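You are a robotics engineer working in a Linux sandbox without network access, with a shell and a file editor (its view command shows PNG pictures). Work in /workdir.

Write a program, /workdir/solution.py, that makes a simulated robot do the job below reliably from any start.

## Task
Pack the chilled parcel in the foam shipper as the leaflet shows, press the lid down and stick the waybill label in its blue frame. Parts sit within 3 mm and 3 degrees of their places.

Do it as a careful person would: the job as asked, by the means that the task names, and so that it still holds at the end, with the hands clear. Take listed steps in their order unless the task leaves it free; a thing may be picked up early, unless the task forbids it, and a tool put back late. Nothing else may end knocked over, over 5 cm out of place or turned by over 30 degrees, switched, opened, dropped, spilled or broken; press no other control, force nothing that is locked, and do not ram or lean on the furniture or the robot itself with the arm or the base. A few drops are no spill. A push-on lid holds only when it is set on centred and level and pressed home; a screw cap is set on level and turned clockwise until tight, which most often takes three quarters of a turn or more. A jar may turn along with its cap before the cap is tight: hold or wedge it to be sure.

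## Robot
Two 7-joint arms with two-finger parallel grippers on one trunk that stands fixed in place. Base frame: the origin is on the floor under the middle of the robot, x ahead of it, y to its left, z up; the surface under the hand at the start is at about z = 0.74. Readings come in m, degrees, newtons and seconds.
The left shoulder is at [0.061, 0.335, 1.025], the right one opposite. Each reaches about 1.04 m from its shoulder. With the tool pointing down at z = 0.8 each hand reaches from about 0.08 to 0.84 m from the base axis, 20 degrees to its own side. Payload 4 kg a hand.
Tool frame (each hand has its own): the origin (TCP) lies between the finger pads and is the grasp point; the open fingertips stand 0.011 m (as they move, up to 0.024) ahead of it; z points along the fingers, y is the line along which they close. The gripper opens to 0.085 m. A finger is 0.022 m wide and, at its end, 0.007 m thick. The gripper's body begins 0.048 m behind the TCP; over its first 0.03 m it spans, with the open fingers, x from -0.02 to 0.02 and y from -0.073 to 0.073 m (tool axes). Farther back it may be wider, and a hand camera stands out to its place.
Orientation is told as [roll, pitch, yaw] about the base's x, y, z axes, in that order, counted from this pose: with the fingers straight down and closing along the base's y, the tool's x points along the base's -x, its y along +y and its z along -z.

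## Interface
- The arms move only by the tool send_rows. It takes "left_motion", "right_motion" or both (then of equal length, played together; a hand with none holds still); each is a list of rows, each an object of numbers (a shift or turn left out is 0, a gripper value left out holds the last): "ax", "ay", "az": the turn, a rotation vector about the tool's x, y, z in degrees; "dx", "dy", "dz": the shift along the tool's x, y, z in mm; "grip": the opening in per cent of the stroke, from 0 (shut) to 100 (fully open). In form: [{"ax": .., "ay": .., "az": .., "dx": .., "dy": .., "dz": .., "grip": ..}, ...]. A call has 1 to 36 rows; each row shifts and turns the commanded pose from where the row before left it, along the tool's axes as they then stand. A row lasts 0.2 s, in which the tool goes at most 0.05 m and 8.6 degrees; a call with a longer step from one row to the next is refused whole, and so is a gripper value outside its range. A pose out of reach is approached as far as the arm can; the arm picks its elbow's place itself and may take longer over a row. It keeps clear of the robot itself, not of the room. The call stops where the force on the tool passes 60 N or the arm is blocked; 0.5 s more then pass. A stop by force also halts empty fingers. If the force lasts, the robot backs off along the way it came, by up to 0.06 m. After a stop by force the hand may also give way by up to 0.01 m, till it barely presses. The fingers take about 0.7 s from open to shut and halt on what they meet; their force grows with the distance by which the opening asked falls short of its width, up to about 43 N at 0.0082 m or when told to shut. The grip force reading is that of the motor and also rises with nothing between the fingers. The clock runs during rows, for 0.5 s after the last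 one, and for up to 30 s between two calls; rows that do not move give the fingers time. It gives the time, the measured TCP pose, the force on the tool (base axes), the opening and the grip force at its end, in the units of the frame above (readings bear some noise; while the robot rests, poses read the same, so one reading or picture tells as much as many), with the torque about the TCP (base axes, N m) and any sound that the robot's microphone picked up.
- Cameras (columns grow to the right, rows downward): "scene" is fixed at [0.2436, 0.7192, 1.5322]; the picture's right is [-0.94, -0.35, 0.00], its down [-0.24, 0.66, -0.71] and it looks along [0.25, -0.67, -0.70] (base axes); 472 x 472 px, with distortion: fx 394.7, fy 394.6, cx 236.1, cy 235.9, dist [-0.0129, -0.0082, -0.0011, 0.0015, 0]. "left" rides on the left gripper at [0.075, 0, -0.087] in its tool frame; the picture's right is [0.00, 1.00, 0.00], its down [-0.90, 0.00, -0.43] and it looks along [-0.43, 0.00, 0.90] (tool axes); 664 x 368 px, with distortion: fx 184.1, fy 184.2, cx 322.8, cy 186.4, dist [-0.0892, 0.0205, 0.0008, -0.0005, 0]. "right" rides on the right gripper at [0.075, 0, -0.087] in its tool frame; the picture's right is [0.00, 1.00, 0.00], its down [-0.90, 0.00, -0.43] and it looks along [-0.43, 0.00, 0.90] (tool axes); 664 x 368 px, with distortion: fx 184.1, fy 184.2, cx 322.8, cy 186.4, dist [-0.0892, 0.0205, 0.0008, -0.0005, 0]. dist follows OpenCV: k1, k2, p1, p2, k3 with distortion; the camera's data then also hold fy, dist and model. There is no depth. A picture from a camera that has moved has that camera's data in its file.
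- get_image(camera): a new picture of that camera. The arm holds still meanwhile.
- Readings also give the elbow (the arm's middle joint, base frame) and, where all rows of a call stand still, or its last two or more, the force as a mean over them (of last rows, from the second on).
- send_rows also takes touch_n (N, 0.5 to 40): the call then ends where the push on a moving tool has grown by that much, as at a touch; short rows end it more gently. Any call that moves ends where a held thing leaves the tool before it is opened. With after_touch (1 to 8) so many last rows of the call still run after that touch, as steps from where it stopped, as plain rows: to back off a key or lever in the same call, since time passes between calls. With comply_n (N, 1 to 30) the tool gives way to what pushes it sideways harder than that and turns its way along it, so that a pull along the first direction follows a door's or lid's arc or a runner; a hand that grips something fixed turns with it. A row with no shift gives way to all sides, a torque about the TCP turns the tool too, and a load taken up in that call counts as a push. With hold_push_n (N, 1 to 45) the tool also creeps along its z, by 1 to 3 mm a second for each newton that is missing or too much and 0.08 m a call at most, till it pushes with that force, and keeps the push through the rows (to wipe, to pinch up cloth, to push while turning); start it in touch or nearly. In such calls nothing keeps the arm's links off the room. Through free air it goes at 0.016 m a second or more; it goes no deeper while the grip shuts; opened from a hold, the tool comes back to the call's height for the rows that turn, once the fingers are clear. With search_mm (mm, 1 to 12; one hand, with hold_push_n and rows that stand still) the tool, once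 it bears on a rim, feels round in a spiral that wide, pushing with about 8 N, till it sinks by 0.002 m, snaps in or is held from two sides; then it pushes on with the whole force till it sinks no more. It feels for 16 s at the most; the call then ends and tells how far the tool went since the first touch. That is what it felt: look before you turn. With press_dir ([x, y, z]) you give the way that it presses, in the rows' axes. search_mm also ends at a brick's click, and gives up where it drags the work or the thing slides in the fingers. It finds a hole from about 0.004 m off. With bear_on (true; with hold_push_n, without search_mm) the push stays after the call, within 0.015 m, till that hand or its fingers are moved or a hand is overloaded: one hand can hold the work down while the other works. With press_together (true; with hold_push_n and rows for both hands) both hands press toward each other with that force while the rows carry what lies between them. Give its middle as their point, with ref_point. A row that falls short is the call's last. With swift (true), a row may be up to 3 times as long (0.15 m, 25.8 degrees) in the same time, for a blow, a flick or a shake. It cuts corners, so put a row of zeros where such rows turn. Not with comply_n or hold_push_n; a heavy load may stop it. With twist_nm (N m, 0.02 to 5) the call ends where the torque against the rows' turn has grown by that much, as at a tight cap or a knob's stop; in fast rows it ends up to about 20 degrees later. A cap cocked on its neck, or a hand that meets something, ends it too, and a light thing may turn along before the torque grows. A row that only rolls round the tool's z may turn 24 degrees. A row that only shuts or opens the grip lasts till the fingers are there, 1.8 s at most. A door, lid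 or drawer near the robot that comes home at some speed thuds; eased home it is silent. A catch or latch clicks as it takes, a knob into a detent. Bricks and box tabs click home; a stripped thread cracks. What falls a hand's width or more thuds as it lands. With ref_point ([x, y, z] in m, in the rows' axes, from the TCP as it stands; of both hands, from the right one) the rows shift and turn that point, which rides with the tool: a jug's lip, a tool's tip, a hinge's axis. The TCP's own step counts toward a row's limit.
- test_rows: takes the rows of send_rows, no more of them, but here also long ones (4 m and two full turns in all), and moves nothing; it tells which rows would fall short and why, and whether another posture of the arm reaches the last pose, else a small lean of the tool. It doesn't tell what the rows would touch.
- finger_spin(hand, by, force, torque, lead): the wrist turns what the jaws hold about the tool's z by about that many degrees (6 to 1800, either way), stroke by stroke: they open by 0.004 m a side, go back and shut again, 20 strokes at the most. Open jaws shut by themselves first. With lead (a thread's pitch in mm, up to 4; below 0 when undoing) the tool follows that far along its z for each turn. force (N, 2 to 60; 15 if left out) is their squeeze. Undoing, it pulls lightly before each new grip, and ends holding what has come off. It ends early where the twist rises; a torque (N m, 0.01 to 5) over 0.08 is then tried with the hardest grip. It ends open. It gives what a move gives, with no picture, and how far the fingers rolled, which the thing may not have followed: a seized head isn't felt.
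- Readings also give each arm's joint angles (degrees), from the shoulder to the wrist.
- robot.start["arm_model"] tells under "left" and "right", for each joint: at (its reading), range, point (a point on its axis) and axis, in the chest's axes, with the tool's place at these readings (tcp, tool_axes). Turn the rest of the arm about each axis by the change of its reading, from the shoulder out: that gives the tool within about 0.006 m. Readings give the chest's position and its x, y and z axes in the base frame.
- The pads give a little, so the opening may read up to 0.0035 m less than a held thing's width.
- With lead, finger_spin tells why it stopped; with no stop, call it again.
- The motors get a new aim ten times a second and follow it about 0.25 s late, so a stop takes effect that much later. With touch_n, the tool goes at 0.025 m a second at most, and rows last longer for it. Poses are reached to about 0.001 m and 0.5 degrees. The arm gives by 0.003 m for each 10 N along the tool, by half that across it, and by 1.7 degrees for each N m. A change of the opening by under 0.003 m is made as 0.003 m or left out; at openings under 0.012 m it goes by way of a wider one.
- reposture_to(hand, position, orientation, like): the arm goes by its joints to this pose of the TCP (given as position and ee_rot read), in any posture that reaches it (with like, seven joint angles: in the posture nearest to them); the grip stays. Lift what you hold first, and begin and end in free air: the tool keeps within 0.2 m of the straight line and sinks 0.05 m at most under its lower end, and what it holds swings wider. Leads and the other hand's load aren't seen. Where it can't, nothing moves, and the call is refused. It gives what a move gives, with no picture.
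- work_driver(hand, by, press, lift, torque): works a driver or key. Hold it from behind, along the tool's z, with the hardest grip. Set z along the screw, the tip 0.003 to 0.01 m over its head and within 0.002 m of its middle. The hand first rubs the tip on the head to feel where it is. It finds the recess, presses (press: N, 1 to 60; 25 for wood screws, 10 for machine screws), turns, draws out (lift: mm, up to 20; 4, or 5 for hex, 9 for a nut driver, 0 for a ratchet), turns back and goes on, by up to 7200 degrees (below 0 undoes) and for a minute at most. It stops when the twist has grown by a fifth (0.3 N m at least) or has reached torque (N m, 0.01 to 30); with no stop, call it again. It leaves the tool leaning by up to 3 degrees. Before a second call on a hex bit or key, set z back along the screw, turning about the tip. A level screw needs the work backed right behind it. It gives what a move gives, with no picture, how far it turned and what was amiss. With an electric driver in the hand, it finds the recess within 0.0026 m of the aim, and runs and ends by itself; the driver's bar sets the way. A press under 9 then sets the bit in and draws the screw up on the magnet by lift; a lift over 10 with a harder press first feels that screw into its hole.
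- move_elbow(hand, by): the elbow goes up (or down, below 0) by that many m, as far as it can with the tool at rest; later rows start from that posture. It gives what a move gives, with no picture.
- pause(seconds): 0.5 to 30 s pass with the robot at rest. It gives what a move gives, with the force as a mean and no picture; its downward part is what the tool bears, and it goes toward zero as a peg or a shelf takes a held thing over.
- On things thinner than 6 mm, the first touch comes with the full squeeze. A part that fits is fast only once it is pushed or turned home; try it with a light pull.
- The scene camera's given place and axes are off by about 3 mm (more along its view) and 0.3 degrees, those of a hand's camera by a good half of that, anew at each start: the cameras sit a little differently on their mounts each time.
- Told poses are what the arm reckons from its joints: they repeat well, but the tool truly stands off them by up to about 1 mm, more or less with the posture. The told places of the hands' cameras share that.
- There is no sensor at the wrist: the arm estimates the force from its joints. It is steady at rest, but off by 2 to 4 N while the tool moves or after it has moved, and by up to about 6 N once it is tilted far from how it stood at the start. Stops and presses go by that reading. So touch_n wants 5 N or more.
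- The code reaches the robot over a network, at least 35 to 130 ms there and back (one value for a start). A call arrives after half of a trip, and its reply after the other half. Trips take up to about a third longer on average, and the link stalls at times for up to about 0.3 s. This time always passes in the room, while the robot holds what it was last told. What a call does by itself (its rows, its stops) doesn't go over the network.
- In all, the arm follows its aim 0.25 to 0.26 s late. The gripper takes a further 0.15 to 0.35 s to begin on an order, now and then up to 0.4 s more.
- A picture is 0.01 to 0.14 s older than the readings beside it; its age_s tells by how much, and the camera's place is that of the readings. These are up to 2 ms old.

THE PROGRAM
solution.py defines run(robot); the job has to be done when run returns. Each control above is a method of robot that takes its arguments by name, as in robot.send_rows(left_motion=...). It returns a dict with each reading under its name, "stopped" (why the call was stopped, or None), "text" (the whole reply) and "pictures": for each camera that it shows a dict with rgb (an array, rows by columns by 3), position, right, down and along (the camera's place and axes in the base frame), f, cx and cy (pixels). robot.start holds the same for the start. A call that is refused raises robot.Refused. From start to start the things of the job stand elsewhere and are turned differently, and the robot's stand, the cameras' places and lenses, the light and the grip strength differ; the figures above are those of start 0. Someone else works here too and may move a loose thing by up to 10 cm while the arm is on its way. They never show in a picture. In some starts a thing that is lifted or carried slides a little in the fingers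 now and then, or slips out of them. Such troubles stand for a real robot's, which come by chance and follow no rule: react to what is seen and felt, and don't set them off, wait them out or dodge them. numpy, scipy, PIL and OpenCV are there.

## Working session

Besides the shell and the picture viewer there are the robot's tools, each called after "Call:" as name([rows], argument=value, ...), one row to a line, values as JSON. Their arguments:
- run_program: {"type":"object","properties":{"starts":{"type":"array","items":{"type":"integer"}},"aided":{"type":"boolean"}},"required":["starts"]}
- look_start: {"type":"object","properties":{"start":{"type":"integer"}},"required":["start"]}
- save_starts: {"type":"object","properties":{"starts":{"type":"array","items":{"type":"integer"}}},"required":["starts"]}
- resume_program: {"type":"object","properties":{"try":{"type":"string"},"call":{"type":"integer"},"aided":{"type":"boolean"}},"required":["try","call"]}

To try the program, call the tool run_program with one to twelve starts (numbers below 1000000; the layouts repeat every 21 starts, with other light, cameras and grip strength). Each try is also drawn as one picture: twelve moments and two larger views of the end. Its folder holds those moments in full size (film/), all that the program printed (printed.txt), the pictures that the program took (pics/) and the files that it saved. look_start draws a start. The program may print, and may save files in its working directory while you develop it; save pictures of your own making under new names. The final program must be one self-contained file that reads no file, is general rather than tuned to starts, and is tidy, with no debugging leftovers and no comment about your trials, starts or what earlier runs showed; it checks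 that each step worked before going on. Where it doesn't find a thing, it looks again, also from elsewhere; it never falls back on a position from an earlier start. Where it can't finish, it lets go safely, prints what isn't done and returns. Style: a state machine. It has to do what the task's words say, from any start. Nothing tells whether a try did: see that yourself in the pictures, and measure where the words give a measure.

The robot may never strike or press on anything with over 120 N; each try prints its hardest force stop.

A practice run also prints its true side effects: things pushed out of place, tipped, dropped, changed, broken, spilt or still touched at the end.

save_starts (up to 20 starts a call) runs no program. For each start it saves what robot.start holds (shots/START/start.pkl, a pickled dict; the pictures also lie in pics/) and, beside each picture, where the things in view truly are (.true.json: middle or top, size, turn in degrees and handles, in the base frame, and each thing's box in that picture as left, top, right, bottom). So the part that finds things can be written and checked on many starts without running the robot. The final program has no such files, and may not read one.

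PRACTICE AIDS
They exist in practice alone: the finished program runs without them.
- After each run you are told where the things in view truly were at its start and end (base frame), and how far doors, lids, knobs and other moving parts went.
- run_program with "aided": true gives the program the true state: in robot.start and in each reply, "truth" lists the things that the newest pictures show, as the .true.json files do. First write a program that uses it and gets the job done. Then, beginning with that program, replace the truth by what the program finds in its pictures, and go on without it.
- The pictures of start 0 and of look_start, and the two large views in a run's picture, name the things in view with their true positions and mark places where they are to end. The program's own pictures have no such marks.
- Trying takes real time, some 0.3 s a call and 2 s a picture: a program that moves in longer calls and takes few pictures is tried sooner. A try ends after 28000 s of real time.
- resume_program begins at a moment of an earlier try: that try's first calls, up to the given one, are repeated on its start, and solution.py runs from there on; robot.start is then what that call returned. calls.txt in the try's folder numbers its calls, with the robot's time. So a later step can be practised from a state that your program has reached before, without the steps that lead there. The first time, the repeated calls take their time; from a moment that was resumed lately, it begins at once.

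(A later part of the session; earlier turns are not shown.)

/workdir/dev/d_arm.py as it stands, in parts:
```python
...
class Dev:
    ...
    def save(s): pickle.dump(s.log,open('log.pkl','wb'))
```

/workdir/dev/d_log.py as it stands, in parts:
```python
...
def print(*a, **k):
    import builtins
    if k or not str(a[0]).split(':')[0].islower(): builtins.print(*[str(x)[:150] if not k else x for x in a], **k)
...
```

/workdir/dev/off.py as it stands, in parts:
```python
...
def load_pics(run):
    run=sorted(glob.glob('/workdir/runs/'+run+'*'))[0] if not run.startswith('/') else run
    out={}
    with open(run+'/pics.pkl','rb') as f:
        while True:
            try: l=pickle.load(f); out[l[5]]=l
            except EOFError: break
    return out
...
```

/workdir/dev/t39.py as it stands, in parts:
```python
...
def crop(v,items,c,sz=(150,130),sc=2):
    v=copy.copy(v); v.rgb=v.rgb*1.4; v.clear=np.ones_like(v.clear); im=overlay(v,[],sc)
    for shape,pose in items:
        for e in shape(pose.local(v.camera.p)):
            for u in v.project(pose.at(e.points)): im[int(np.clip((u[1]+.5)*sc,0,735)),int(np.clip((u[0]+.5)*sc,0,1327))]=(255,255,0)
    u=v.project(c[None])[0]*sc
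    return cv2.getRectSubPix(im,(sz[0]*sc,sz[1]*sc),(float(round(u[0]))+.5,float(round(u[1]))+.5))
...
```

```bash
cd /workdir && cat mk.sh lg.sh dev/x40.py dev/d_log.py dev/lab.py dev/show.py 2>/dev/null; ls runs | tail -20; ls src dev | head -120
```

```text
#!/bin/bash
# development build: mk.sh [extra files]
cd /workdir; cat src/p*.py dev/d_log.py "$@" > solution.py; python3 -m py_compile solution.py
#!/bin/bash
# lg.sh run [from [to]] : compact log
f=$(ls -d /workdir/runs/$1*|head -1)/log.txt
sed 's/ q \[[^]]*\]//; s/ \[0.273, 0.156, 0.0[0-9]*\]//; s/; the commanded pose.*//' $f | cut -c1-${W:-170} | sed -n "${2:-1},${3:-\$}p"
RESUME = (snap_path('082_start72', 343), 'stick_label')
def HOOK(job, spy):
    spy.n = 348
    plan, arm, room, watcher = job.plan, job.plan.arm, job.room, job.free_arms()[0]
    arm.aim = arm.pose
    def see(what):
        dlog('-- ' + what); watcher.look(); tr(spy, 'waybill label')
    see('laid')
    arm.let_go(); see('open')
    for k in range(2):
        arm.line(arm.aim.moved(-0.013 * plan.frame(room).R[:, 0]), 0.0015); see('draw')
    arm.line(arm.aim.moved(-0.02 * arm.aim.R[:, 2]), 0.005); see('back')
    arm.lift(0.06); see('lift')


# ================= development wrapper (not part of the final program) =================
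import pickle, time, traceback, os, sys
_LOG = open('log.txt', 'w', buffering=1)
def dlog(*a): print(*a, file=_LOG)
NAMES = {SHIPPER: 'foam shipper', LID: 'foam lid', LABEL: 'waybill label', CHILLI: 'chilli sauce bottle', HONEY: 'honey bottle',
         BRICK: 'ice brick', LONG_DIVIDER: 'long divider', SHORT_DIVIDER: 'short divider'}
def print(*a, **k):
    import builtins
    if k or not str(a[0]).split(':')[0].islower(): builtins.print(*[str(x)[:150] if not k else x for x in a], **k)
def r1(v, k=1000): return np.round(np.array(v) * k, 1).tolist()
class Spy:
    def __init__(s, robot, n0=0):
        s._r, s.Refused, s.start, s.n, s.truth, s.pics, s.state, s.job = robot, robot.Refused, robot.start, n0, robot.start.get('truth'), [], '', None
        s.first = {}; s.last = ''; s.end = Pose()
    def __getattr__(s, name):
        f = getattr(s._r, name)
        def call(**kw):
            forced = False
            if name == 'send_rows' and DROP and s.job and s.job.plan and s.job.plan.arm.load and (s.job.plan.arm.hand + '_motion') in kw:
                key = s.job.plan.arm.hand + '_motion'; k = DROP(s.job, s, kw[key])
                if k is not None:
                    k = min(k, len(kw[key]) - 1); m = [dict(x) for x in kw[key][:k + 3]]; m += [{} for _ in range(k + 9 - len(m))]
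                    m[k]['grip'] = min(100, 100 * (s.job.plan.arm.width + 0.006) / 0.085); m[k + 4]['grip'] = 0
                    kw = {key: m}; forced = True; dlog('  FORCED DROP', s.job.plan.thing.kind.name, 'row', k)
            r = f(**kw); s.n += 1
            if forced: r['stopped'] = 'forced'
            if name == 'get_image':
                s.truth = r.get('truth')
                s.pics.append((s.state, kw['camera'], r['pictures'][kw['camera']], {k: v for k, v in s.job.link.readings.items() if k not in ('pictures', 'truth', 'arm_model')}, s.truth, s.n))
                with open('pics.pkl', 'ab') as fh: pickle.dump(s.pics.pop(), fh)
                s.report(kw['camera'])
            elif name == 'test_rows':
                if 'fall short' in r['text']: dlog('  #%d test' % s.n, r['text'][:230])
            else:
                h = kw.get('hand') or ('left' if 'left_motion' in kw else 'right')
                if h + '_position' in r:
                    extra = [l for l in r['text'].split('\n') if l and not any(l.startswith(k) for k in ('clock', 'left_', 'right_', 'chest', 'left joints', 'right joints'))]
                    dlog('  #%d t%.1f %s %s n%d' % (s.n, r['clock'], name[:5], h[0], len(kw.get(h + '_motion', []))), r[h + '_position'], 'F', r[h + '_contact_force'], 'w', r[h + '_gripper_width'], r[h + '_grasp_force'],
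                         'q', np.round(r[h + '_joint angles']).astype(int).tolist(), ' '.join(extra)[:200])
            return r
        return call
    def true(s, thing, near):
        T = [t for t in s.truth or [] if t['name'] == NAMES.get(thing.kind)]
        return min(T, key=lambda t: np.linalg.norm(np.array(t['centre']) - near), default=None)
    def report(s, cam):
        job = s.job; plan = job.plan
        msg = '  #%d pic %s' % (s.n, cam)
        lab = isinstance(plan, LabelPlan)
        if lab: s.end = plan.end; plan = None
        if s.truth and not plan and job.room.at(LID_PLACE):
            T = {t['name']: t for t in s.truth}; a, b = T.get('waybill label'), T.get('foam lid')
            if a and b:
                fr = (job.room.one(LID).pose @ s.end).R
                msg += ' | label-lid %s yaw %.1f tilt %s z %s lid tilt %s' % (r1((np.array(a['centre']) - b['centre']) @ fr), wrap(a['yaw'] + 90 - b['yaw'], 180), a['tilt'], a['foot_top_z'], b['tilt'])
            if b: msg += ' | lid true-believed %s' % r1(np.array(b['centre']) - job.room.one(LID).pose.at([0, 0, 0.037]))
        if s.truth and plan:
            th = plan.thing; held = bool(plan.arm.load)
            pose = plan.arm.pose @ plan.in_hand if held else th.pose
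            mid = pose.at([0, 0, th.kind.height / 2]); t = s.true(th, mid)
            if t:
                frame = plan.arm.pose.R if held else job.room.one(SHIPPER).pose.R if th.place else np.eye(3)
                yaw = wrap(t['yaw'] + (90 if th.kind in (BRICK, LABEL) else 0) - pose.yaw, 180) if th.kind.period else 0
                msg += ' | true-believed %s %s yaw %.1f tilt %s' % ('tool' if held else 'box' if th.place else 'base', r1((np.array(t['centre']) - mid) @ frame), yaw, t['tilt'])
            sh = job.room.one(SHIPPER); t = s.true(sh, sh.pose.p)
            if t: msg += ' | shipper %s %.1f' % (r1((np.array(t['centre']) - sh.pose.p)[:2]), wrap(t['yaw'] - sh.pose.yaw, 180))
        dlog(msg)
_fit_init = Fit.__init__
def _fit(self, shape, guess, *a, **k):
    _fit_init(self, shape, guess, *a, **k)
    fr = sys._getframe(1)
    if fr.f_code.co_name == '<genexpr>': fr = sys._getframe(2)
    caller = fr.f_code.co_name
    if caller not in ('find', '<listcomp>', 'racked', 'find_rack', 'find_lid') and not (caller == 'note_slide' and self.share < 0.45):
        R = fr.f_locals['tool'].R if caller == 'note_slide' else np.eye(3)
        if caller == 'note_slide': guess = fr.f_locals['held']
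        dlog('     fit[%s] share %.2f n%d shift %s turn %.1f' % (caller, self.share, self.seen, r1((self.pose.p - guess.p) @ R), self.pose.angle_to(guess)))
Fit.__init__ = _fit
_match = Print.match
_minimize = optimize.minimize
class optimize:
    @staticmethod
    def minimize(*a, **k):
        r = _minimize(*a, **k); dlog('     match', np.round(r.x, 1).tolist(), round(float(-r.fun), 2)); return r
def _m(self, *a, **k):
    return _match(self, *a, **k)
Print.match = _m
KIND_LIST = [SHIPPER, LID, LABEL, RACK, CHILLI, HONEY, BRICK, LONG_DIVIDER, SHORT_DIVIDER]
class Pk(pickle.Pickler):
    def persistent_id(s, o):
        if isinstance(o, Kind): return ('kind', o.name)
        if isinstance(o, Place) and o in PACKING: return ('place', PACKING.index(o))
        if o is LABEL_PLACE: return ('labelplace', 0)
        if isinstance(o, View): return ('none', 0)
        if isinstance(o, Link): return ('link', 0)
        if type(o).__name__ in ('Pose', 'Thing', 'Room', 'Arm', 'Kinematics', 'Plan', 'Grasp', 'Place') and False: return None
class Un(pickle.Unpickler):
    def persistent_load(s, p): return [k for k in KIND_LIST if k.name == p[1]][0] if p[0] == 'kind' else PACKING[p[1]] if p[0] == 'place' else LABEL_PLACE if p[0] == 'labelplace' else None if p[0] == 'none' else s.link
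    def find_class(s, m, n): return globals()[n] if n in globals() and isinstance(globals()[n], type) else super().find_class(m, n)
def snapshot(job, state, n):
    import types
    mod = sys.modules.setdefault(Pose.__module__, types.ModuleType(Pose.__module__))
    for k, v in globals().items():
        if isinstance(v, type) and v.__module__ == Pose.__module__: setattr(mod, k, v)
    os.makedirs('snap', exist_ok=True)
    with open('snap/%04d_%s.pkl' % (n, state), 'wb') as f:
        Pk(f).dump({k: v for k, v in job.__dict__.items() if not callable(v)})
RESUME = None; STOP_AT = None; HOOK = None; DROP = None
def run(robot):
    spy = Spy(robot)
    if RESUME:
        spy.n = int(os.path.basename(RESUME[0]).split('_')[0])
        job = Job.__new__(Job); link = Link(spy); u = Un(open(RESUME[0], 'rb')); u.link = link
        job.__dict__.update(dict(views={}, print=None, pressed=set(), surveys=1)); job.__dict__.update(u.load()); job.link = link
        if job.__dict__.get('lid_pressed'): job.pressed.add(LID)
        for t in job.room.things: t.__dict__.setdefault('fallen', False); t.__dict__.setdefault('tried', [])
        if job.plan:
            job.plan.__dict__.setdefault('searches', 0); job.plan.__dict__.setdefault('sequel', None); job.plan.__dict__.setdefault('unsure', False)
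        job.__dict__.setdefault('drags', 0)
        if hasattr(job.room, 'furniture'): job.room.furniture[0] = (Pose(), [TRUNK])
        job.__dict__.setdefault('sought', job.plan and job.plan.thing)
        for a in job.arms: a.calibrated = True; a.__dict__.setdefault('load', None)
        if not hasattr(job.room, 'furniture'):
            rack = job.room.one(RACK).pose
            job.room.furniture = [(Pose(), [TRUNK]), (rack @ LEAFLET_FOOT, [LEAFLET]), (rack, NEXT_STATIONS + [BACK_WALL])]
    else:
        job = Job(spy)
    spy.job = job
    def traced(name):
        f = getattr(Job, name)
        def state():
            spy.state = name; t0 = time.process_time()
            p = job.plan
            dlog('== %s #%d t%.1f %s' % (name, spy.n, job.link.readings.get('clock', 0), ('%s %s pitch %d lean %d depth %d cost %.0f' % (p.thing.kind.name, p.arm.hand, np.degrees(np.arcsin(p.grasp.tool.R[2, 0])), p.grasp.tipped.tilt, p.grasp.depth * 1000, p.cost)) if p and name == 'approach' else ''))
            if name in ('choose', 'inspect_divider') and spy.last == 'seek':
                th = job.sought; t = spy.true(th, th.middle())
                dlog('     FOUND', th.kind.name, th.middle().round(3).tolist(), 'tilt %.0f' % th.pose.tilt, th.fallen, t and ('err', r1(t['centre'] - th.middle()), 'tilt', t['tilt']))
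            spy.last = name
            if name == 'let_go': dlog('     LETGO', r1((p.arm.pose.p - p.put(job.room).p) @ job.room.one(SHIPPER).pose.R))
            if name in SNAP_STATES: snapshot(job, name, spy.n)
            if STOP_AT and STOP_AT(job, name): return None
            try:
                return f(job)
            except Setback as e:
                dlog('!! setback', e); raise
            except ValueError:
                dlog(traceback.format_exc()); raise
        state.__name__ = name
        return state
    for name in STATE_NAMES:
        if hasattr(Job, name): setattr(job, name, traced(name))
    try:
        if HOOK: HOOK(job, spy)
        else: run_from(job, RESUME[1]) if RESUME else job.run()
    except Exception:
        dlog(traceback.format_exc()); print(traceback.format_exc()[-600:])
    dlog('== end t%.1f' % job.link.readings.get('clock', 0))
def run_from(job, name):
    real = job.survey
    def once():
        job.survey = real
        return getattr(job, name)
    job.survey = once
    job.run()
STATE_NAMES = 'inspect_divider survey take_stock seek choose approach take hand_over drag carry insert set_down set_lid let_go inspect inspect_lid press_lid recover retry show_divider seek_shipper sight_label pinch_label post_watcher lay_label stick_label press_label inspect_label finish'.split()
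SNAP_STATES = 'choose recover seek hand_over drag pinch_label post_watcher lay_label stick_label show_divider'.split()
def tr(spy, *names):
    for t in spy.truth or []:
        if t['name'] in names: dlog('     truth', t['name'], t['centre'], 'yaw', t['yaw'], 'tilt', t['tilt'], t['foot_top_z'], t['size'])
def snap_path(run, n):
    import glob
    return glob.glob('/workdir/runs/%s/snap/%04d_*.pkl' % (run, n))[0]
def relink(job, spy):
    job.link = Link(spy)
    for a in job.arms: a.link = job.link
from off import *
P=load_pics(sys.argv[1]); ns=[n for n in sorted(P) if P[n][1]==sys.argv[2]][-6:]
x0,y0=map(int,sys.argv[3:5])
ims=[cv2.resize(P[n][2]['rgb'][y0:y0+160,x0:x0+260,::-1],None,fx=2,fy=2,interpolation=cv2.INTER_CUBIC) for n in ns]
while len(ims)<6: ims.append(0*ims[0])
cv2.imwrite('/workdir/v/lab.png',np.vstack([np.hstack(ims[:3]),np.hstack(ims[3:])]))
# show.py out cols scale run:n,n,n [run:n ...]  (overlay of true poses if OV=1)
from off import *
ims=[]; sc=float(sys.argv[3])
for a in sys.argv[4:]:
    run,ns=a.split(':'); P=load_pics(run)
    for n in map(int,ns.split(',')):
        v,l,S=runview(run,n,P)
        if not os.environ.get('MASK'): v.clear[:]=1
        im=overlay(v,[],1); im=cv2.resize(im,None,fx=sc,fy=sc,interpolation=cv2.INTER_CUBIC)
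        cv2.putText(im,'%s #%d %s %s'%(run,n,l[0],l[1]),(3,12),0,0.45,(0,255,255)); ims.append(im)
c=int(sys.argv[2]); H=max(i.shape[0] for i in ims);W=max(i.shape[1] for i in ims)
ims=[cv2.copyMakeBorder(i,0,H-i.shape[0],0,W-i.shape[1],0) for i in ims]
while len(ims)%c: ims.append(np.zeros_like(ims[0]))
cv2.imwrite('/workdir/v/'+sys.argv[1]+'.png',np.vstack([np.hstack(ims[i:i+c]) for i in range(0,len(ims),c)]))
080_start96
081_start100
081_start101
081_start102
081_start103
081_start105
081_start106
081_start107
081_start108
081_start20
081_start97
081_start98
081_start99
082_start63
082_start72
082_start73
082_start76
082_start97
083_start72
084_start72
dev:
cr2.py
cr3.py
crop.py
cs.py
d_arm.py
d_log.py
d_model.py
e1.py
e10.py
e11.py
e2.py
e3.py
e4.py
e5.py
e8.py
e9.py
ed.py
ev2.py
ev3.py
ev4.py
ev5.py
ev6.py
ev7.py
fd.py
lab.py
lidscale.py
meas1.py
mkfd.sh
off.py
pull.py
r1.py
show.py
st2.py
st3.py
stat1.py
t1.py
t10.py
t11.py
t12.py
t13.py
t14.py
t15.py
t16.py
t17.py
t18.py
t19.py
t2.py
t20.py
t21.py
t22.py
t23.py
t24.py
t25.py
t26.py
t27.py
t28.py
t29.py
t3.py
t30.py
t31.py
t32.py
t33.py
t34.py
t35.py
t36.py
t37.py
t38.py
t39.py
t4.py
t40.py
t41.py
t42.py
t43.py
t44.py
t45.py
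t46.py
t47.py
t48.py
t49.py
t5.py
t50.py
t51.py
t52.py
t53.py
t54.py
t55.py
t6.py
t7.py
t8.py
t9.py
x1.py
x10.py
x11.py
x12.py
x13.py
x14.py
x15.py
x16.py
x17.py
x18.py
x19.py
x2.py
x20.py
x21.py
x22.py
x23.py
x24.py
x25.py
x26.py
x27.py
x3.py
x30.py
x31.py
x36.py
x37.py
x38.py
x39.py
x4.py
x40.py
```

```bash
cd /workdir && for r in 082_start72 082_start76 082_start97; do echo "#### $r"; n=$(grep -n "== lay_label" runs/$r/log.txt | head -1 | cut -d: -f1); W=200 ./lg.sh $r $n $((n+48)); done
```

```text
#### 082_start72
== lay_label #337 t506.0 
  #339 t512.9 send_ r n30 [0.3857, -0.0017, 1.0021] F [1.1, 1.0, 2.4] w 0.0003 35.5 
  #340 t516.9 send_ r n17 [0.4288, 0.0016, 0.9395] F [1.4, 0.4, 1.9] w 0.0003 35.1 
  #341 pic left | label-lid [20.0, -1.4, 61.0] yaw 0.0 tilt 41 z [0.85, 0.934] lid tilt 0 | lid true-believed [0.4, -0.2, -0.0]
     fit[sight_frame] share 0.83 n129 shift [1.2, 0.9, 0.0] turn 0.2
     match [3.1, -1.2, 0.6, 25.4] 0.93
  #342 t518.4 send_ r n3 [0.4327, -0.0001, 0.9401] F [0.6, 0.8, 1.4] w 0.0003 35.1 
  #343 pic left | label-lid [16.0, -0.1, 61.0] yaw 0.0 tilt 41 z [0.85, 0.934] lid tilt 0 | lid true-believed [0.4, -0.2, -0.0]
     fit[sight_frame] share 0.84 n129 shift [1.1, 0.7, 0.0] turn 0.2
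     match [-0.8, -0.2, 0.0, 26.3] 0.93
== stick_label #343 t518.4 
  #344 t520.8 send_ r n7 [0.4414, 0.0012, 0.9219] F [1.5, 0.2, 1.6] w 0.0003 35.7 
  #345 pic left | label-lid [11.0, -0.8, 52.0] yaw 0.0 tilt 31 z [0.85, 0.916] lid tilt 0 | lid true-believed [0.4, -0.2, -0.0]
     fit[sight_frame] share 0.90 n129 shift [1.2, 0.2, 0.0] turn 0.1
     match [-1.0, -0.9, -0.3, 9.0] 0.9
  #346 t522.1 send_ r n2 [0.4409, 0.0002, 0.9223] F [1.8, 0.6, 1.5] w 0.0003 35.2 
  #347 pic left | label-lid [12.0, 0.2, 52.0] yaw 0.0 tilt 31 z [0.85, 0.917] lid tilt 0 | lid true-believed [0.4, -0.2, -0.0]
     fit[sight_frame] share 0.88 n129 shift [1.2, 0.7, 0.0] turn 0.2
     match [-0.7, 0.3, -0.2, 10.1] 0.91
  #348 t525.3 send_ r n11 [0.4477, 0.0003, 0.8977] F [1.9, 1.5, 1.9] w 0.0003 35.2 
  #349 t526.5 send_ r n1 [0.4477, 0.0002, 0.8979] F [2.1, 1.2, 1.9] w 0.0119 0.1 
  #350 t530.9 send_ r n19 [0.473, 0.0018, 0.8979] F [0.8, 1.8, 1.4] w 0.0119 0.0 
  #351 t532.5 send_ r n5 [0.4843, 0.0028, 0.9151] F [2.1, 1.6, 0.1] w 0.0119 0.1 
  #352 t534.9 send_ r n3 [0.4841, 0.0025, 0.9585] F [1.3, 1.0, 0.9] w 0.0119 0.1 right hand out of reach, approached as far as the arm can: row 2 (row 2: joint 6 at its end (1 is at the shoulder); sho
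== choose #352 t534.9 
== press_label #352 t534.9 
  #354 t539.6 send_ l n19 [0.4216, 0.4497, 1.0209] F [-0.6, 0.1, -0.2] w 0.0851 0.0 
  #356 t541.7 send_ r n6 [0.3725, -0.002, 0.9052] F [5.0, 1.4, 0.5] w 0.0003 35.5 
  #357 t542.8 send_ r n2 [0.3721, -0.0023, 0.9042] F [6.7, 1.8, 0.6] w 0.0003 35.8 
  #358 t544.6 send_ r n6 [0.3719, -0.0009, 0.8901] F [2.9, 0.5, 24.2] w 0.0003 35.9 
  #359 t547.2 send_ r n10 [0.3715, -0.001, 0.8795] F [5.4, 1.0, 8.8] w 0.0003 35.1 
  #360 t548.4 send_ r n3 [0.3685, -0.0031, 0.9015] F [1.1, 0.7, -1.0] w 0.0003 35.3 
  #361 t550.2 send_ r n6 [0.3753, -0.0344, 0.8818] F [2.4, 1.5, 8.8] w 0.0003 35.2 
  #362 t552.8 send_ r n10 [0.3753, -0.0347, 0.8752] F [2.6, 0.4, 8.7] w 0.0003 34.7 
  #363 t554.2 send_ r n4 [0.3728, -0.0362, 0.9025] F [-1.2, 0.1, -1.5] w 0.0003 34.9 
  #364 t556.2 send_ r n7 [0.3709, 0.0283, 0.8805] F [1.3, -6.2, 9.6] w 0.0003 35.4 
  #365 t558.8 send_ r n10 [0.3708, 0.0292, 0.8765] F [1.6, -6.1, 9.3] w 0.0003 35.2 
  #366 t560.2 send_ r n4 [0.3695, 0.0302, 0.9045] F [0.6, -0.1, -0.3] w 0.0003 35.0 
  #367 t562.2 send_ r n7 [0.3471, -0.0037, 0.8788] F [4.6, -1.4, 5.5] w 0.0003 35.0 
  #368 t564.8 send_ r n10 [0.3467, -0.0031, 0.8686] F [2.8, 0.4, 9.4] w 0.0003 35.0 
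  #369 t566.2 send_ r n4 [0.3449, -0.0042, 0.904] F [1.1, 0.2, -0.9] w 0.0003 35.1 
  #370 t568.0 send_ r n6 [0.3493, -0.0377, 0.8784] F [4.4, 0.0, 5.8] w 0.0003 35.2 
  #371 t570.6 send_ r n10 [0.349, -0.0375, 0.8753] F [4.6, 0.6, 9.5] w 0.0003 35.3 
  #372 t572.0 send_ r n4 [0.3472, -0.0379, 0.9033] F [1.3, 1.0, -0.7] w 0.0003 35.3 
  #373 t574.0 send_ r n7 [0.3437, 0.0301, 0.8798] F [0.5, -1.0, 7.2] w 0.0003 35.7 
  #374 t576.6 send_ r n10 [0.3436, 0.0303, 0.8786] F [-0.5, -1.9, 12.6] w 0.0003 35.1 
  #375 t577.8 send_ r n3 [0.343, 0.0292, 0.9021] F [1.5, -0.9, -1.0] w 0.0003 35.3 
  #376 t579.8 send_ r n7 [0.3958, 0.0012, 0.8895] F [-5.4, -3.0, 27.8] w 0.0003 34.7 
  #377 t582.4 send_ r n10 [0.3963, 0.0007, 0.89] F [-2.0, 0.5, 11.0] w 0.0003 35.0 
#### 082_start76
== lay_label #343 t505.4 
  #345 t509.7 send_ r n18 [0.5798, -0.0747, 0.9925] F [-1.1, 0.2, 1.4] w 0.0004 22.3 
  #346 t513.3 send_ r n15 [0.5775, -0.1103, 0.931] F [-0.6, -1.1, 0.1] w 0.0004 22.5 
  #347 pic left | label-lid [14.0, 0.2, 57.0] yaw 0.0 tilt 37 z [0.85, 0.926] lid tilt 0 | lid true-believed [0.0, 0.1, -0.0]
     fit[sight_frame] share 1.00 n129 shift [0.1, 0.0, 0.0] turn 0.1
     match [1.7, 0.5, -0.0, 28.9] 0.97
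  #348 t514.6 send_ r n2 [0.5773, -0.1118, 0.9316] F [0.0, -1.1, 0.4] w 0.0004 22.9 
  #349 pic left | label-lid [12.0, 0.0, 57.0] yaw 0.0 tilt 37 z [0.85, 0.926] lid tilt 0 | lid true-believed [0.0, 0.1, -0.0]
     fit[sight_frame] share 1.00 n129 shift [0.0, 0.1, 0.0] turn 0.1
     match [0.0, 0.3, 0.1, 28.2] 0.97
== stick_label #349 t514.6 
  #350 t516.9 send_ r n7 [0.5766, -0.12, 0.913] F [-0.6, 0.3, 0.6] w 0.0004 22.3 
  #351 pic left | label-lid [8.1, -0.3, 48.0] yaw 0.0 tilt 26 z [0.85, 0.908] lid tilt 0 | lid true-believed [0.0, 0.1, -0.0]
     fit[sight_frame] share 1.00 n129 shift [0.0, 0.1, 0.0] turn 0.1
     match [0.2, 0.1, -0.1, 12.8] 0.98
  #352 t520.0 send_ r n11 [0.5763, -0.1261, 0.889] F [-1.3, -0.5, 1.3] w 0.0004 22.8 
  #353 t521.7 send_ r n1 [0.5763, -0.1261, 0.8891] F [-0.8, 0.1, 1.5] w 0.012 0.1 
  #354 t526.1 send_ r n19 [0.5743, -0.1506, 0.8892] F [-1.1, 1.2, 3.0] w 0.0115 0.1 
  #355 t527.7 send_ r n5 [0.5723, -0.166, 0.9029] F [-1.3, -0.9, 0.1] w 0.012 0.0 
  #356 t529.0 send_ r n4 [0.5731, -0.1661, 0.9625] F [-1.5, -0.6, -0.6] w 0.012 0.1 
== choose #356 t529.0 
== press_label #356 t529.0 
  #358 t533.5 send_ l n18 [0.4196, 0.4502, 1.0194] F [-1.4, -1.0, -0.2] w 0.0852 0.0 
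  #360 t535.6 send_ r n7 [0.583, -0.0415, 0.904] F [1.3, -1.0, -0.1] w 0.0 24.4 
  #361 t537.4 send_ r n6 [0.5832, -0.0411, 0.8757] F [0.3, -0.5, 0.5] w 0.0 24.9 
  #362 t540.0 send_ r n10 [0.5836, -0.0399, 0.8738] F [0.8, -1.3, 10.7] w 0.0 20.3 
  #363 t541.4 send_ r n4 [0.583, -0.0404, 0.9017] F [-0.9, 0.1, 0.0] w 0.0 24.5 
  #364 t543.1 send_ r n6 [0.5497, -0.0386, 0.876] F [0.8, -0.5, 1.5] w 0.0 24.3 
  #365 t545.8 send_ r n10 [0.5498, -0.0378, 0.8686] F [-1.7, 0.4, 11.4] w 0.0 20.4 
  #366 t547.2 send_ r n4 [0.55, -0.039, 0.9035] F [0.8, -0.4, 0.3] w 0.0 23.7 
  #367 t549.1 send_ r n7 [0.617, -0.0436, 0.8749] F [0.6, 1.1, 1.0] w 0.0 20.2 
  #368 t551.7 send_ r n10 [0.6174, -0.043, 0.8687] F [-0.6, 0.0, 11.1] w 0.0 20.0 
  #369 t553.1 send_ r n4 [0.6169, -0.043, 0.9015] F [0.6, -0.1, -0.8] w 0.0 24.6 
  #370 t555.0 send_ r n7 [0.5854, -0.0159, 0.8763] F [1.2, 0.5, 0.8] w 0.0 24.1 
  #371 t557.6 send_ r n10 [0.5853, -0.0154, 0.8674] F [-0.4, 0.4, 8.6] w 0.0 24.0 
  #372 t559.0 send_ r n4 [0.5851, -0.0162, 0.9019] F [2.9, 0.5, -0.8] w 0.0 23.9 
  #373 t560.8 send_ r n6 [0.5515, -0.0125, 0.8759] F [-0.7, 0.0, 0.0] w 0.0 24.5 
  #374 t563.3 send_ r n10 [0.5524, -0.0113, 0.8672] F [-0.5, -0.1, 10.7] w 0.0 20.2 
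  #375 t564.7 send_ r n4 [0.5517, -0.0122, 0.9022] F [0.8, -0.2, -1.3] w 0.0 24.5 
  #376 t566.7 send_ r n7 [0.6201, -0.0182, 0.8762] F [0.5, 1.1, 0.9] w 0.0 23.9 
  #377 t569.2 send_ r n10 [0.6209, -0.0177, 0.8671] F [0.4, 0.1, 10.7] w 0.0 24.5 
  #378 t570.6 send_ r n4 [0.6197, -0.0173, 0.9019] F [2.0, 0.5, -0.7] w 0.0 24.6 
  #379 t572.6 send_ r n7 [0.5812, -0.0675, 0.8761] F [1.4, -0.5, 0.6] w 0.0 24.1 
  #380 t575.1 send_ r n10 [0.5816, -0.0672, 0.8744] F [0.1, -0.4, 10.2] w 0.0 20.0 
  #381 t576.5 send_ r n4 [0.5805, -0.0679, 0.9006] F [-0.4, -0.8, -0.3] w 0.0 24.2 
  #382 t578.3 send_ r n6 [0.5479, -0.0641, 0.8752] F [-0.4, 0.4, 0.3] w 0.0 24.2 
  #383 t580.9 send_ r n10 [0.5485, -0.0631, 0.8689] F [-0.9, -1.3, 12.1] w 0.0 19.9 
  #384 t582.2 send_ r n4 [0.5485, -0.064, 0.9025] F [0.5, -0.8, -1.7] w 0.0 24.9 
  #385 t584.2 send_ r n7 [0.6145, -0.0698, 0.8759] F [1.8, 0.6, 0.5] w 0.0 24.1 
#### 082_start97
== lay_label #380 t542.3 
  #382 t546.7 send_ r n18 [0.5779, -0.0758, 0.9912] F [-2.0, -0.2, 0.2] w 0.0004 29.0 
  #383 t550.3 send_ r n15 [0.5745, -0.1107, 0.9303] F [-0.8, 1.4, -0.8] w 0.0004 28.8 
  #384 pic left | label-lid [13.1, -0.8, 57.0] yaw 0.0 tilt 37 z [0.85, 0.926] lid tilt 0 | lid true-believed [-0.3, 1.1, -0.0]
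     fit[sight_frame] share 1.00 n129 shift [0.0, 0.9, 0.0] turn 0.0
     match [1.9, -0.4, -0.1, 30.4] 0.97
  #385 t551.6 send_ r n2 [0.5743, -0.113, 0.9307] F [-0.3, 1.9, -0.9] w 0.0004 28.2 
  #386 pic left | label-lid [11.1, -1.0, 57.0] yaw 0.0 tilt 37 z [0.85, 0.926] lid tilt 0 | lid true-believed [-0.3, 1.1, -0.0]
     fit[sight_frame] share 1.00 n129 shift [0.0, 0.9, 0.0] turn 0.0
     match [-0.6, -0.8, 0.0, 29.1] 0.97
== stick_label #386 t551.6 
  #387 t553.9 send_ r n7 [0.5732, -0.1211, 0.9123] F [-0.7, 1.0, 0.3] w 0.0004 29.0 
  #388 pic left | label-lid [7.1, -0.4, 48.0] yaw 0.0 tilt 27 z [0.85, 0.908] lid tilt 0 | lid true-believed [-0.3, 1.1, -0.0]
     fit[sight_frame] share 1.00 n129 shift [0.0, 0.9, 0.0] turn 0.0
     match [-0.5, -0.6, -0.0, 12.8] 0.97
  #389 t557.1 send_ r n11 [0.5724, -0.1269, 0.888] F [0.2, 0.0, -0.1] w 0.0004 28.3 
  #390 t558.2 send_ r n1 [0.5724, -0.1269, 0.888] F [0.0, -0.2, -0.5] w 0.012 0.1 
  #391 t562.6 send_ r n19 [0.5704, -0.1512, 0.8882] F [-0.8, 4.7, 2.2] w 0.0116 0.0 
  #392 t564.2 send_ r n5 [0.5692, -0.1669, 0.9011] F [0.0, 0.9, -1.8] w 0.012 0.1 
  #393 t565.6 send_ r n4 [0.5697, -0.1669, 0.9617] F [-0.5, 1.2, 0.3] w 0.012 0.1 
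== choose #393 t565.6 
== press_label #393 t565.6 
  #395 t570.0 send_ l n18 [0.4191, 0.4491, 1.0201] F [-0.4, 0.4, 0.3] w 0.0848 0.0 
  #397 t572.1 send_ r n7 [0.581, -0.0412, 0.9026] F [0.0, 1.1, 0.8] w 0.0 28.7 
  #398 t573.9 send_ r n6 [0.5813, -0.0416, 0.8754] F [0.0, 2.4, 2.1] w 0.0 25.7 
  #399 t576.5 send_ r n10 [0.5818, -0.0411, 0.8752] F [-1.7, 1.0, 13.6] w 0.0 26.4 
  #400 t577.8 send_ r n4 [0.5811, -0.0418, 0.9011] F [-1.2, 0.5, -0.5] w 0.0 29.1 
  #401 t579.6 send_ r n6 [0.547, -0.0387, 0.8754] F [-1.1, 0.9, 1.2] w 0.0 28.7 
  #402 t582.2 send_ r n10 [0.5473, -0.0381, 0.8693] F [-1.5, 0.0, 11.0] w 0.0 26.2 
  #403 t583.6 send_ r n4 [0.5471, -0.0385, 0.9034] F [-2.0, 1.5, 0.3] w 0.0 28.8 
  #404 t585.6 send_ r n7 [0.6149, -0.0459, 0.8755] F [-0.6, 1.9, 1.1] w 0.0 29.0 
  #405 t588.1 send_ r n10 [0.6154, -0.0448, 0.8695] F [-1.8, -0.1, 10.5] w 0.0 26.1 
  #406 t589.5 send_ r n4 [0.6144, -0.0454, 0.9009] F [-1.1, 2.2, 0.5] w 0.0 29.8 
  #407 t591.5 send_ r n7 [0.583, -0.0162, 0.876] F [-0.2, 1.5, 0.6] w 0.0 28.8 
  #408 t594.1 send_ r n10 [0.5834, -0.0158, 0.8677] F [-2.1, -0.2, 10.2] w 0.0 28.9 
  #409 t595.5 send_ r n4 [0.5839, -0.0166, 0.902] F [-0.1, 0.5, 0.0] w 0.0 28.8 
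  #410 t597.2 send_ r n6 [0.5482, -0.0135, 0.8754] F [-0.7, 0.4, -0.1] w 0.0 28.9 
  #411 t599.8 send_ r n10 [0.5496, -0.0122, 0.868] F [-2.4, 0.0, 10.6] w 0.0 25.8 
  #412 t601.2 send_ r n4 [0.5493, -0.0132, 0.9011] F [-0.8, 1.6, -0.5] w 0.0 29.3 
  #413 t603.2 send_ r n7 [0.6172, -0.0194, 0.8758] F [-0.6, 1.3, 0.8] w 0.0 28.3 
  #414 t605.8 send_ r n10 [0.6176, -0.0189, 0.8679] F [-1.9, 1.0, 11.0] w 0.0 26.3 
  #415 t607.1 send_ r n4 [0.6168, -0.0194, 0.9004] F [-1.3, 2.1, -0.3] w 0.0 29.3 
  #416 t609.1 send_ r n7 [0.5784, -0.0681, 0.8757] F [-1.0, 1.0, 1.9] w 0.0 28.5 
  #417 t611.9 send_ r n10 [0.5791, -0.0678, 0.875] F [-3.4, -0.5, 11.3] w 0.0 26.0 
  #418 t613.2 send_ r n4 [0.5784, -0.0685, 0.9013] F [-0.7, 0.6, -0.3] w 0.0 29.0 
  #419 t615.0 send_ r n6 [0.5444, -0.0649, 0.8759] F [-0.7, 1.1, 1.0] w 0.0 29.1 
  #420 t617.6 send_ r n10 [0.5455, -0.0641, 0.8695] F [-2.5, 1.2, 10.7] w 0.0 26.0 
  #421 t619.0 send_ r n4 [0.5446, -0.0649, 0.9023] F [-0.4, 1.0, 0.0] w 0.0 28.8 
  #422 t621.0 send_ r n7 [0.6123, -0.0708, 0.8755] F [-1.6, 2.2, -0.2] w 0.0 29.0 
```

```bash
cd /workdir && for r in 083_start72 084_start72; do echo "#### $r"; W=200 ./lg.sh $r; done; ls runs/082_start72 runs/082_start72/film; tail -40 runs/082_start72/calls.txt | head -5
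```

```text
#### 083_start72
slope 56 flip -1 swing 0
  #344 t520.5 send_ r n7 [0.4416, 0.0011, 0.9216] F [1.5, 1.4, 2.0] w 0.0003 35.5 
  #345 pic left | label-lid [11.0, -0.8, 52.0] yaw -1.0 tilt 30 z [0.85, 0.916] lid tilt 0 | lid true-believed [0.4, -0.2, -0.0]
     fit[sight_frame] share 0.90 n129 shift [0.9, -0.1, 0.0] turn 0.2
     match [-1.1, -0.9, -0.1, 8.8] 0.9
  #346 t521.9 send_ r n2 [0.4405, -0.0003, 0.9217] F [1.4, 1.9, 1.3] w 0.0003 34.9 
  #347 pic left | label-lid [12.1, 1.2, 52.0] yaw -1.0 tilt 31 z [0.85, 0.916] lid tilt 0 | lid true-believed [0.4, -0.2, -0.0]
     fit[sight_frame] share 0.95 n129 shift [0.9, 0.4, 0.0] turn 0.2
     match [-0.0, 1.1, -0.3, 8.8] 0.9
  #348 t523.2 send_ r n2 [0.4403, 0.001, 0.9218] F [1.2, 0.6, 1.1] w 0.0003 34.9 
  #349 pic left | label-lid [12.0, -0.8, 52.0] yaw 0.0 tilt 31 z [0.85, 0.916] lid tilt 0 | lid true-believed [0.4, -0.2, -0.0]
     fit[sight_frame] share 0.90 n129 shift [0.9, -0.3, 0.0] turn 0.1
     match [0.2, -1.3, 0.0, 8.1] 0.9
  #350 t524.5 send_ r n2 [0.4404, -0.0004, 0.9218] F [1.5, 1.6, 1.0] w 0.0003 35.2 
  #351 pic left | label-lid [12.1, 1.2, 52.0] yaw 0.0 tilt 30 z [0.85, 0.916] lid tilt 0 | lid true-believed [0.4, -0.2, -0.0]
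     fit[sight_frame] share 0.93 n129 shift [0.8, 0.1, 0.0] turn 0.2
     match [0.2, 0.8, -0.1, 9.1] 0.9
  #352 t527.6 send_ r n11 [0.4474, -0.0001, 0.8981] F [1.0, 1.1, 2.3] w 0.0003 35.2 
-- laid
  #353 pic left | label-lid [8.1, 1.4, 40.0] yaw 0.0 tilt 8 z [0.85, 0.892] lid tilt 0 | lid true-believed [0.4, -0.2, -0.0]
     truth waybill label [0.389, -0.003, 0.871] yaw 94.0 tilt 8 [0.85, 0.892] [0.092, 0.13, 0.0]
  #354 t528.9 send_ r n1 [0.4474, -0.0001, 0.8982] F [1.6, 0.8, 2.1] w 0.0119 0.1 
-- open
  #355 pic left | label-lid [7.1, 0.5, 38.0] yaw 0.0 tilt 7 z [0.85, 0.889] lid tilt 0 | lid true-believed [1.4, -1.2, -0.0]
     truth waybill label [0.391, -0.003, 0.869] yaw 94.0 tilt 7 [0.85, 0.889] [0.092, 0.13, 0.0]
  #356 t531.6 send_ r n10 [0.4604, 0.0016, 0.8979] F [1.3, 1.2, 1.3] w 0.0119 0.1 
-- draw
  #357 pic left | label-lid [2.1, 0.9, 35.0] yaw 0.0 tilt 13 z [0.85, 0.883] lid tilt 0 | lid true-believed [1.4, -0.2, -0.0]
     truth waybill label [0.396, -0.002, 0.866] yaw 94.0 tilt 13 [0.85, 0.883] [0.092, 0.13, 0.0]
  #358 t534.5 send_ r n10 [0.4727, 0.0023, 0.8983] F [1.7, 1.7, 1.0] w 0.0119 0.0 
-- draw
  #359 pic left | label-lid [-0.9, 1.1, 19.0] yaw 0.0 tilt 0 z [0.85, 0.85] lid tilt 0 | lid true-believed [1.4, -0.2, -0.0]
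     truth waybill label [0.399, -0.002, 0.85] yaw 94.0 tilt 0 [0.85, 0.85] [0.092, 0.13, 0.0]
  #360 t536.2 send_ r n5 [0.4849, 0.0028, 0.9156] F [1.3, 0.3, 0.1] w 0.0119 0.0 
-- back
  #361 pic left | label-lid [-0.9, 1.1, 19.0] yaw 0.0 tilt 0 z [0.85, 0.85] lid tilt 0 | lid true-believed [1.4, -0.2, -0.0]
     truth waybill label [0.399, -0.002, 0.85] yaw 94.0 tilt 0 [0.85, 0.85] [0.092, 0.13, 0.0]
  #362 t538.6 send_ r n3 [0.484, 0.0028, 0.9569] F [1.0, 0.9, 1.0] w 0.0119 0.1 right hand out of reach, approached as far as the arm can: row 2 (row 2: joint 6 at its end (1 is at the shoulder); shor
-- lift
  #363 pic left | label-lid [-0.9, 1.1, 19.0] yaw 0.0 tilt 0 z [0.85, 0.85] lid tilt 0 | lid true-believed [1.4, -0.2, -0.0]
     truth waybill label [0.399, -0.002, 0.85] yaw 94.0 tilt 0 [0.85, 0.85] [0.092, 0.13, 0.0]
  #364 pic right | label-lid [-0.9, 1.1, 19.0] yaw 0.0 tilt 0 z [0.85, 0.85] lid tilt 0 | lid true-believed [1.4, -0.2, -0.0]
== end t538.6
#### 084_start72
-- laid
  #349 pic left | label-lid [8.1, 1.4, 40.0] yaw 0.0 tilt 5 z [0.85, 0.892] lid tilt 0 | lid true-believed [0.4, -0.2, -0.0]
     truth waybill label [0.389, -0.003, 0.871] yaw 94.0 tilt 5 [0.85, 0.892] [0.092, 0.13, 0.0]
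  #350 t526.6 send_ r n1 [0.4478, 0.0001, 0.8979] F [1.7, 1.5, 1.6] w 0.0119 0.1 
-- open
  #351 pic left | label-lid [6.1, 0.6, 38.0] yaw -1.0 tilt 5 z [0.85, 0.889] lid tilt 0 | lid true-believed [1.4, -0.2, -0.0]
     truth waybill label [0.392, -0.002, 0.869] yaw 93.0 tilt 5 [0.85, 0.889] [0.092, 0.13, 0.0]
  #352 t529.3 send_ r n10 [0.4605, 0.0014, 0.8979] F [1.4, 0.0, 2.0] w 0.0119 0.1 
-- draw
  #353 pic left | label-lid [2.1, 0.9, 35.0] yaw 0.0 tilt 13 z [0.85, 0.882] lid tilt 0 | lid true-believed [1.4, -0.2, -0.0]
     truth waybill label [0.396, -0.002, 0.866] yaw 94.0 tilt 13 [0.85, 0.882] [0.092, 0.13, 0.0]
  #354 t532.1 send_ r n10 [0.4733, 0.0022, 0.8979] F [0.8, 0.8, 0.9] w 0.0119 0.1 
-- draw
  #355 pic left | label-lid [-1.0, 0.1, 19.0] yaw 0.0 tilt 0 z [0.85, 0.85] lid tilt 0 | lid true-believed [1.4, -0.2, -0.0]
     truth waybill label [0.399, -0.001, 0.85] yaw 94.0 tilt 0 [0.85, 0.85] [0.092, 0.13, 0.0]
  #356 t533.8 send_ r n5 [0.4847, 0.0031, 0.9151] F [1.0, 1.2, 0.5] w 0.0119 0.1 
-- back
  #357 pic left | label-lid [-1.0, 0.1, 19.0] yaw 0.0 tilt 0 z [0.85, 0.85] lid tilt 0 | lid true-believed [1.4, -0.2, -0.0]
     truth waybill label [0.399, -0.001, 0.85] yaw 94.0 tilt 0 [0.85, 0.85] [0.092, 0.13, 0.0]
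  #358 t536.3 send_ r n3 [0.4852, 0.0025, 0.9591] F [1.3, 0.2, 0.4] w 0.0119 0.0 right hand out of reach, approached as far as the arm can: row 2 (row 2: joint 6 at its end (1 is at the shoulder); sho
-- lift
  #359 pic left | label-lid [-1.0, 0.1, 19.0] yaw 0.0 tilt 0 z [0.85, 0.85] lid tilt 0 | lid true-believed [1.4, -0.2, -0.0]
     truth waybill label [0.399, -0.001, 0.85] yaw 94.0 tilt 0 [0.85, 0.85] [0.092, 0.13, 0.0]
== end t536.3
runs/082_start72:
calls.txt
film
film.png
log.txt
pics
pics.pkl
printed.txt
snap
solution.py

runs/082_start72/film:
00_0s.png
01_37s.png
02_79s.png
03_138s.png
04_196s.png
05_278s.png
06_384s.png
07_531s.png
08_691s.png
09_852s.png
10_998s.png
11_1151s.png
745 1097.7 s get_image
746 1098.7 s send_rows
747 1099.7 s send_rows
748 1099.8 s test_rows
749 1101.6 s send_rows
```

```bash
cd /workdir/dev && python3 show.py lab084 3 0.9 084_start72:349,351,353,355,357,359 && python3 -c "
from PIL import Image
im=Image.open('/workdir/runs/082_start72/film/07_531s.png'); print(im.size)"
```

```text
(640, 400)
```

View /workdir/v/lab084.png

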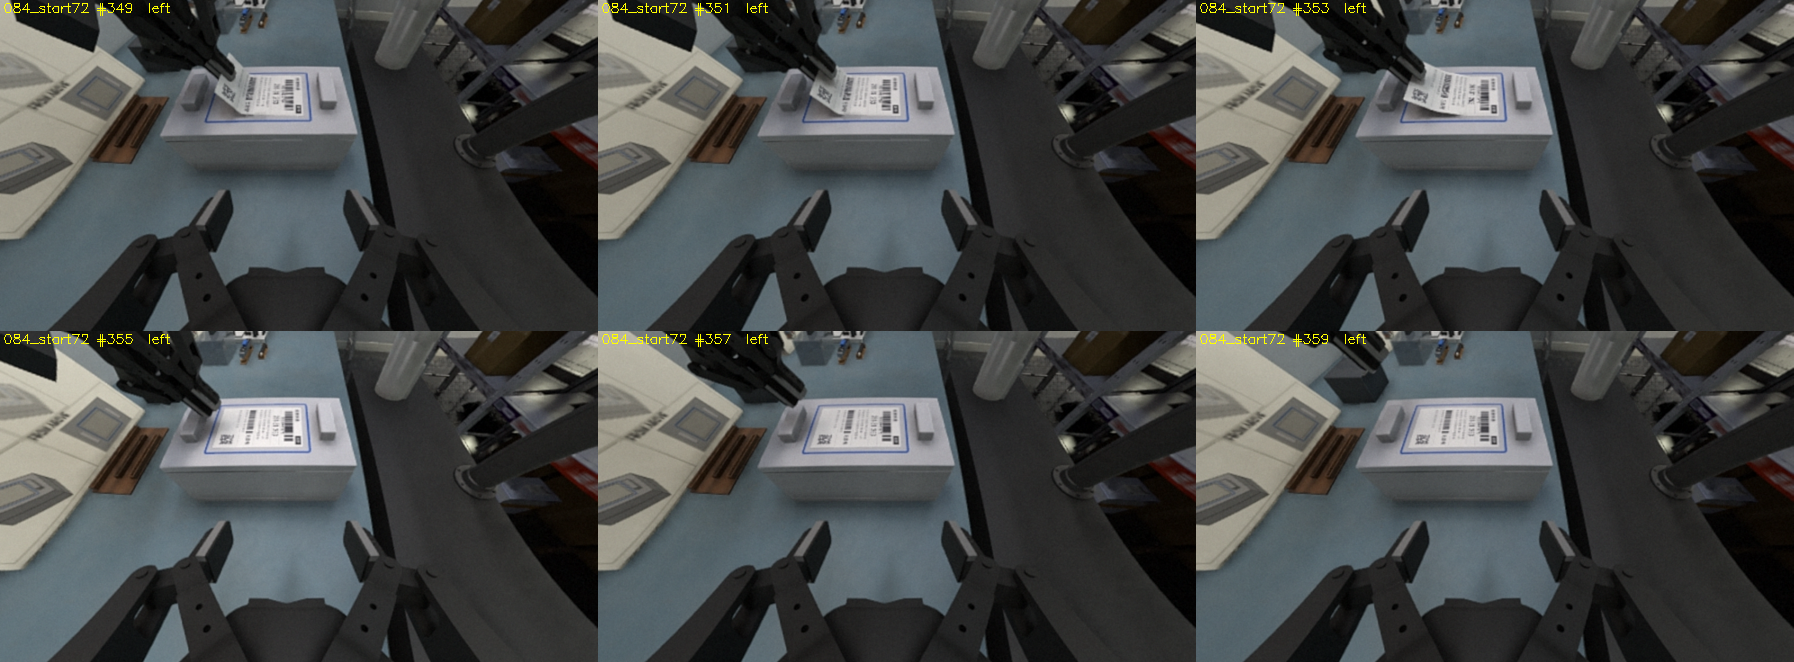

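View /workdir/runs/082_start72/film/07_531s.png

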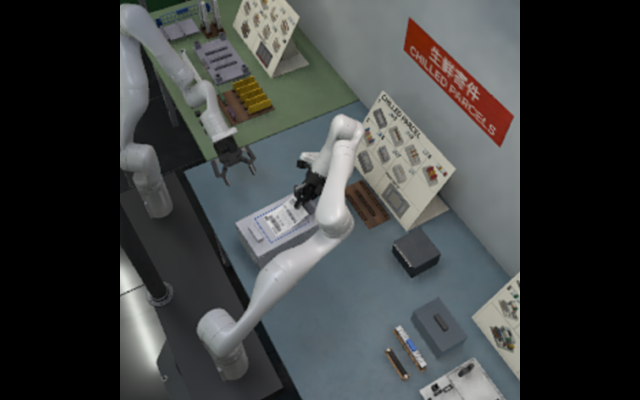

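```bash
cd /workdir && python3 -c "
from PIL import Image
im=Image.open('/workdir/runs/082_start72/film/07_531s.png').crop((220,150,360,280)).resize((980,910),Image.BICUBIC); im.save('v/z1.png')"; cd dev; python3 - <<'E'
from off import *
P=load_pics('084_start72')
ims=[cv2.resize(P[n][2]['rgb'][30:160,170:370,::-1],None,fx=3.2,fy=3.2,interpolation=cv2.INTER_CUBIC) for n in (349,351,353,355)]
cv2.imwrite('/workdir/v/z2.png',np.vstack([np.hstack(ims[:2]),np.hstack(ims[2:])]))
E
```

```text
(no output)
```

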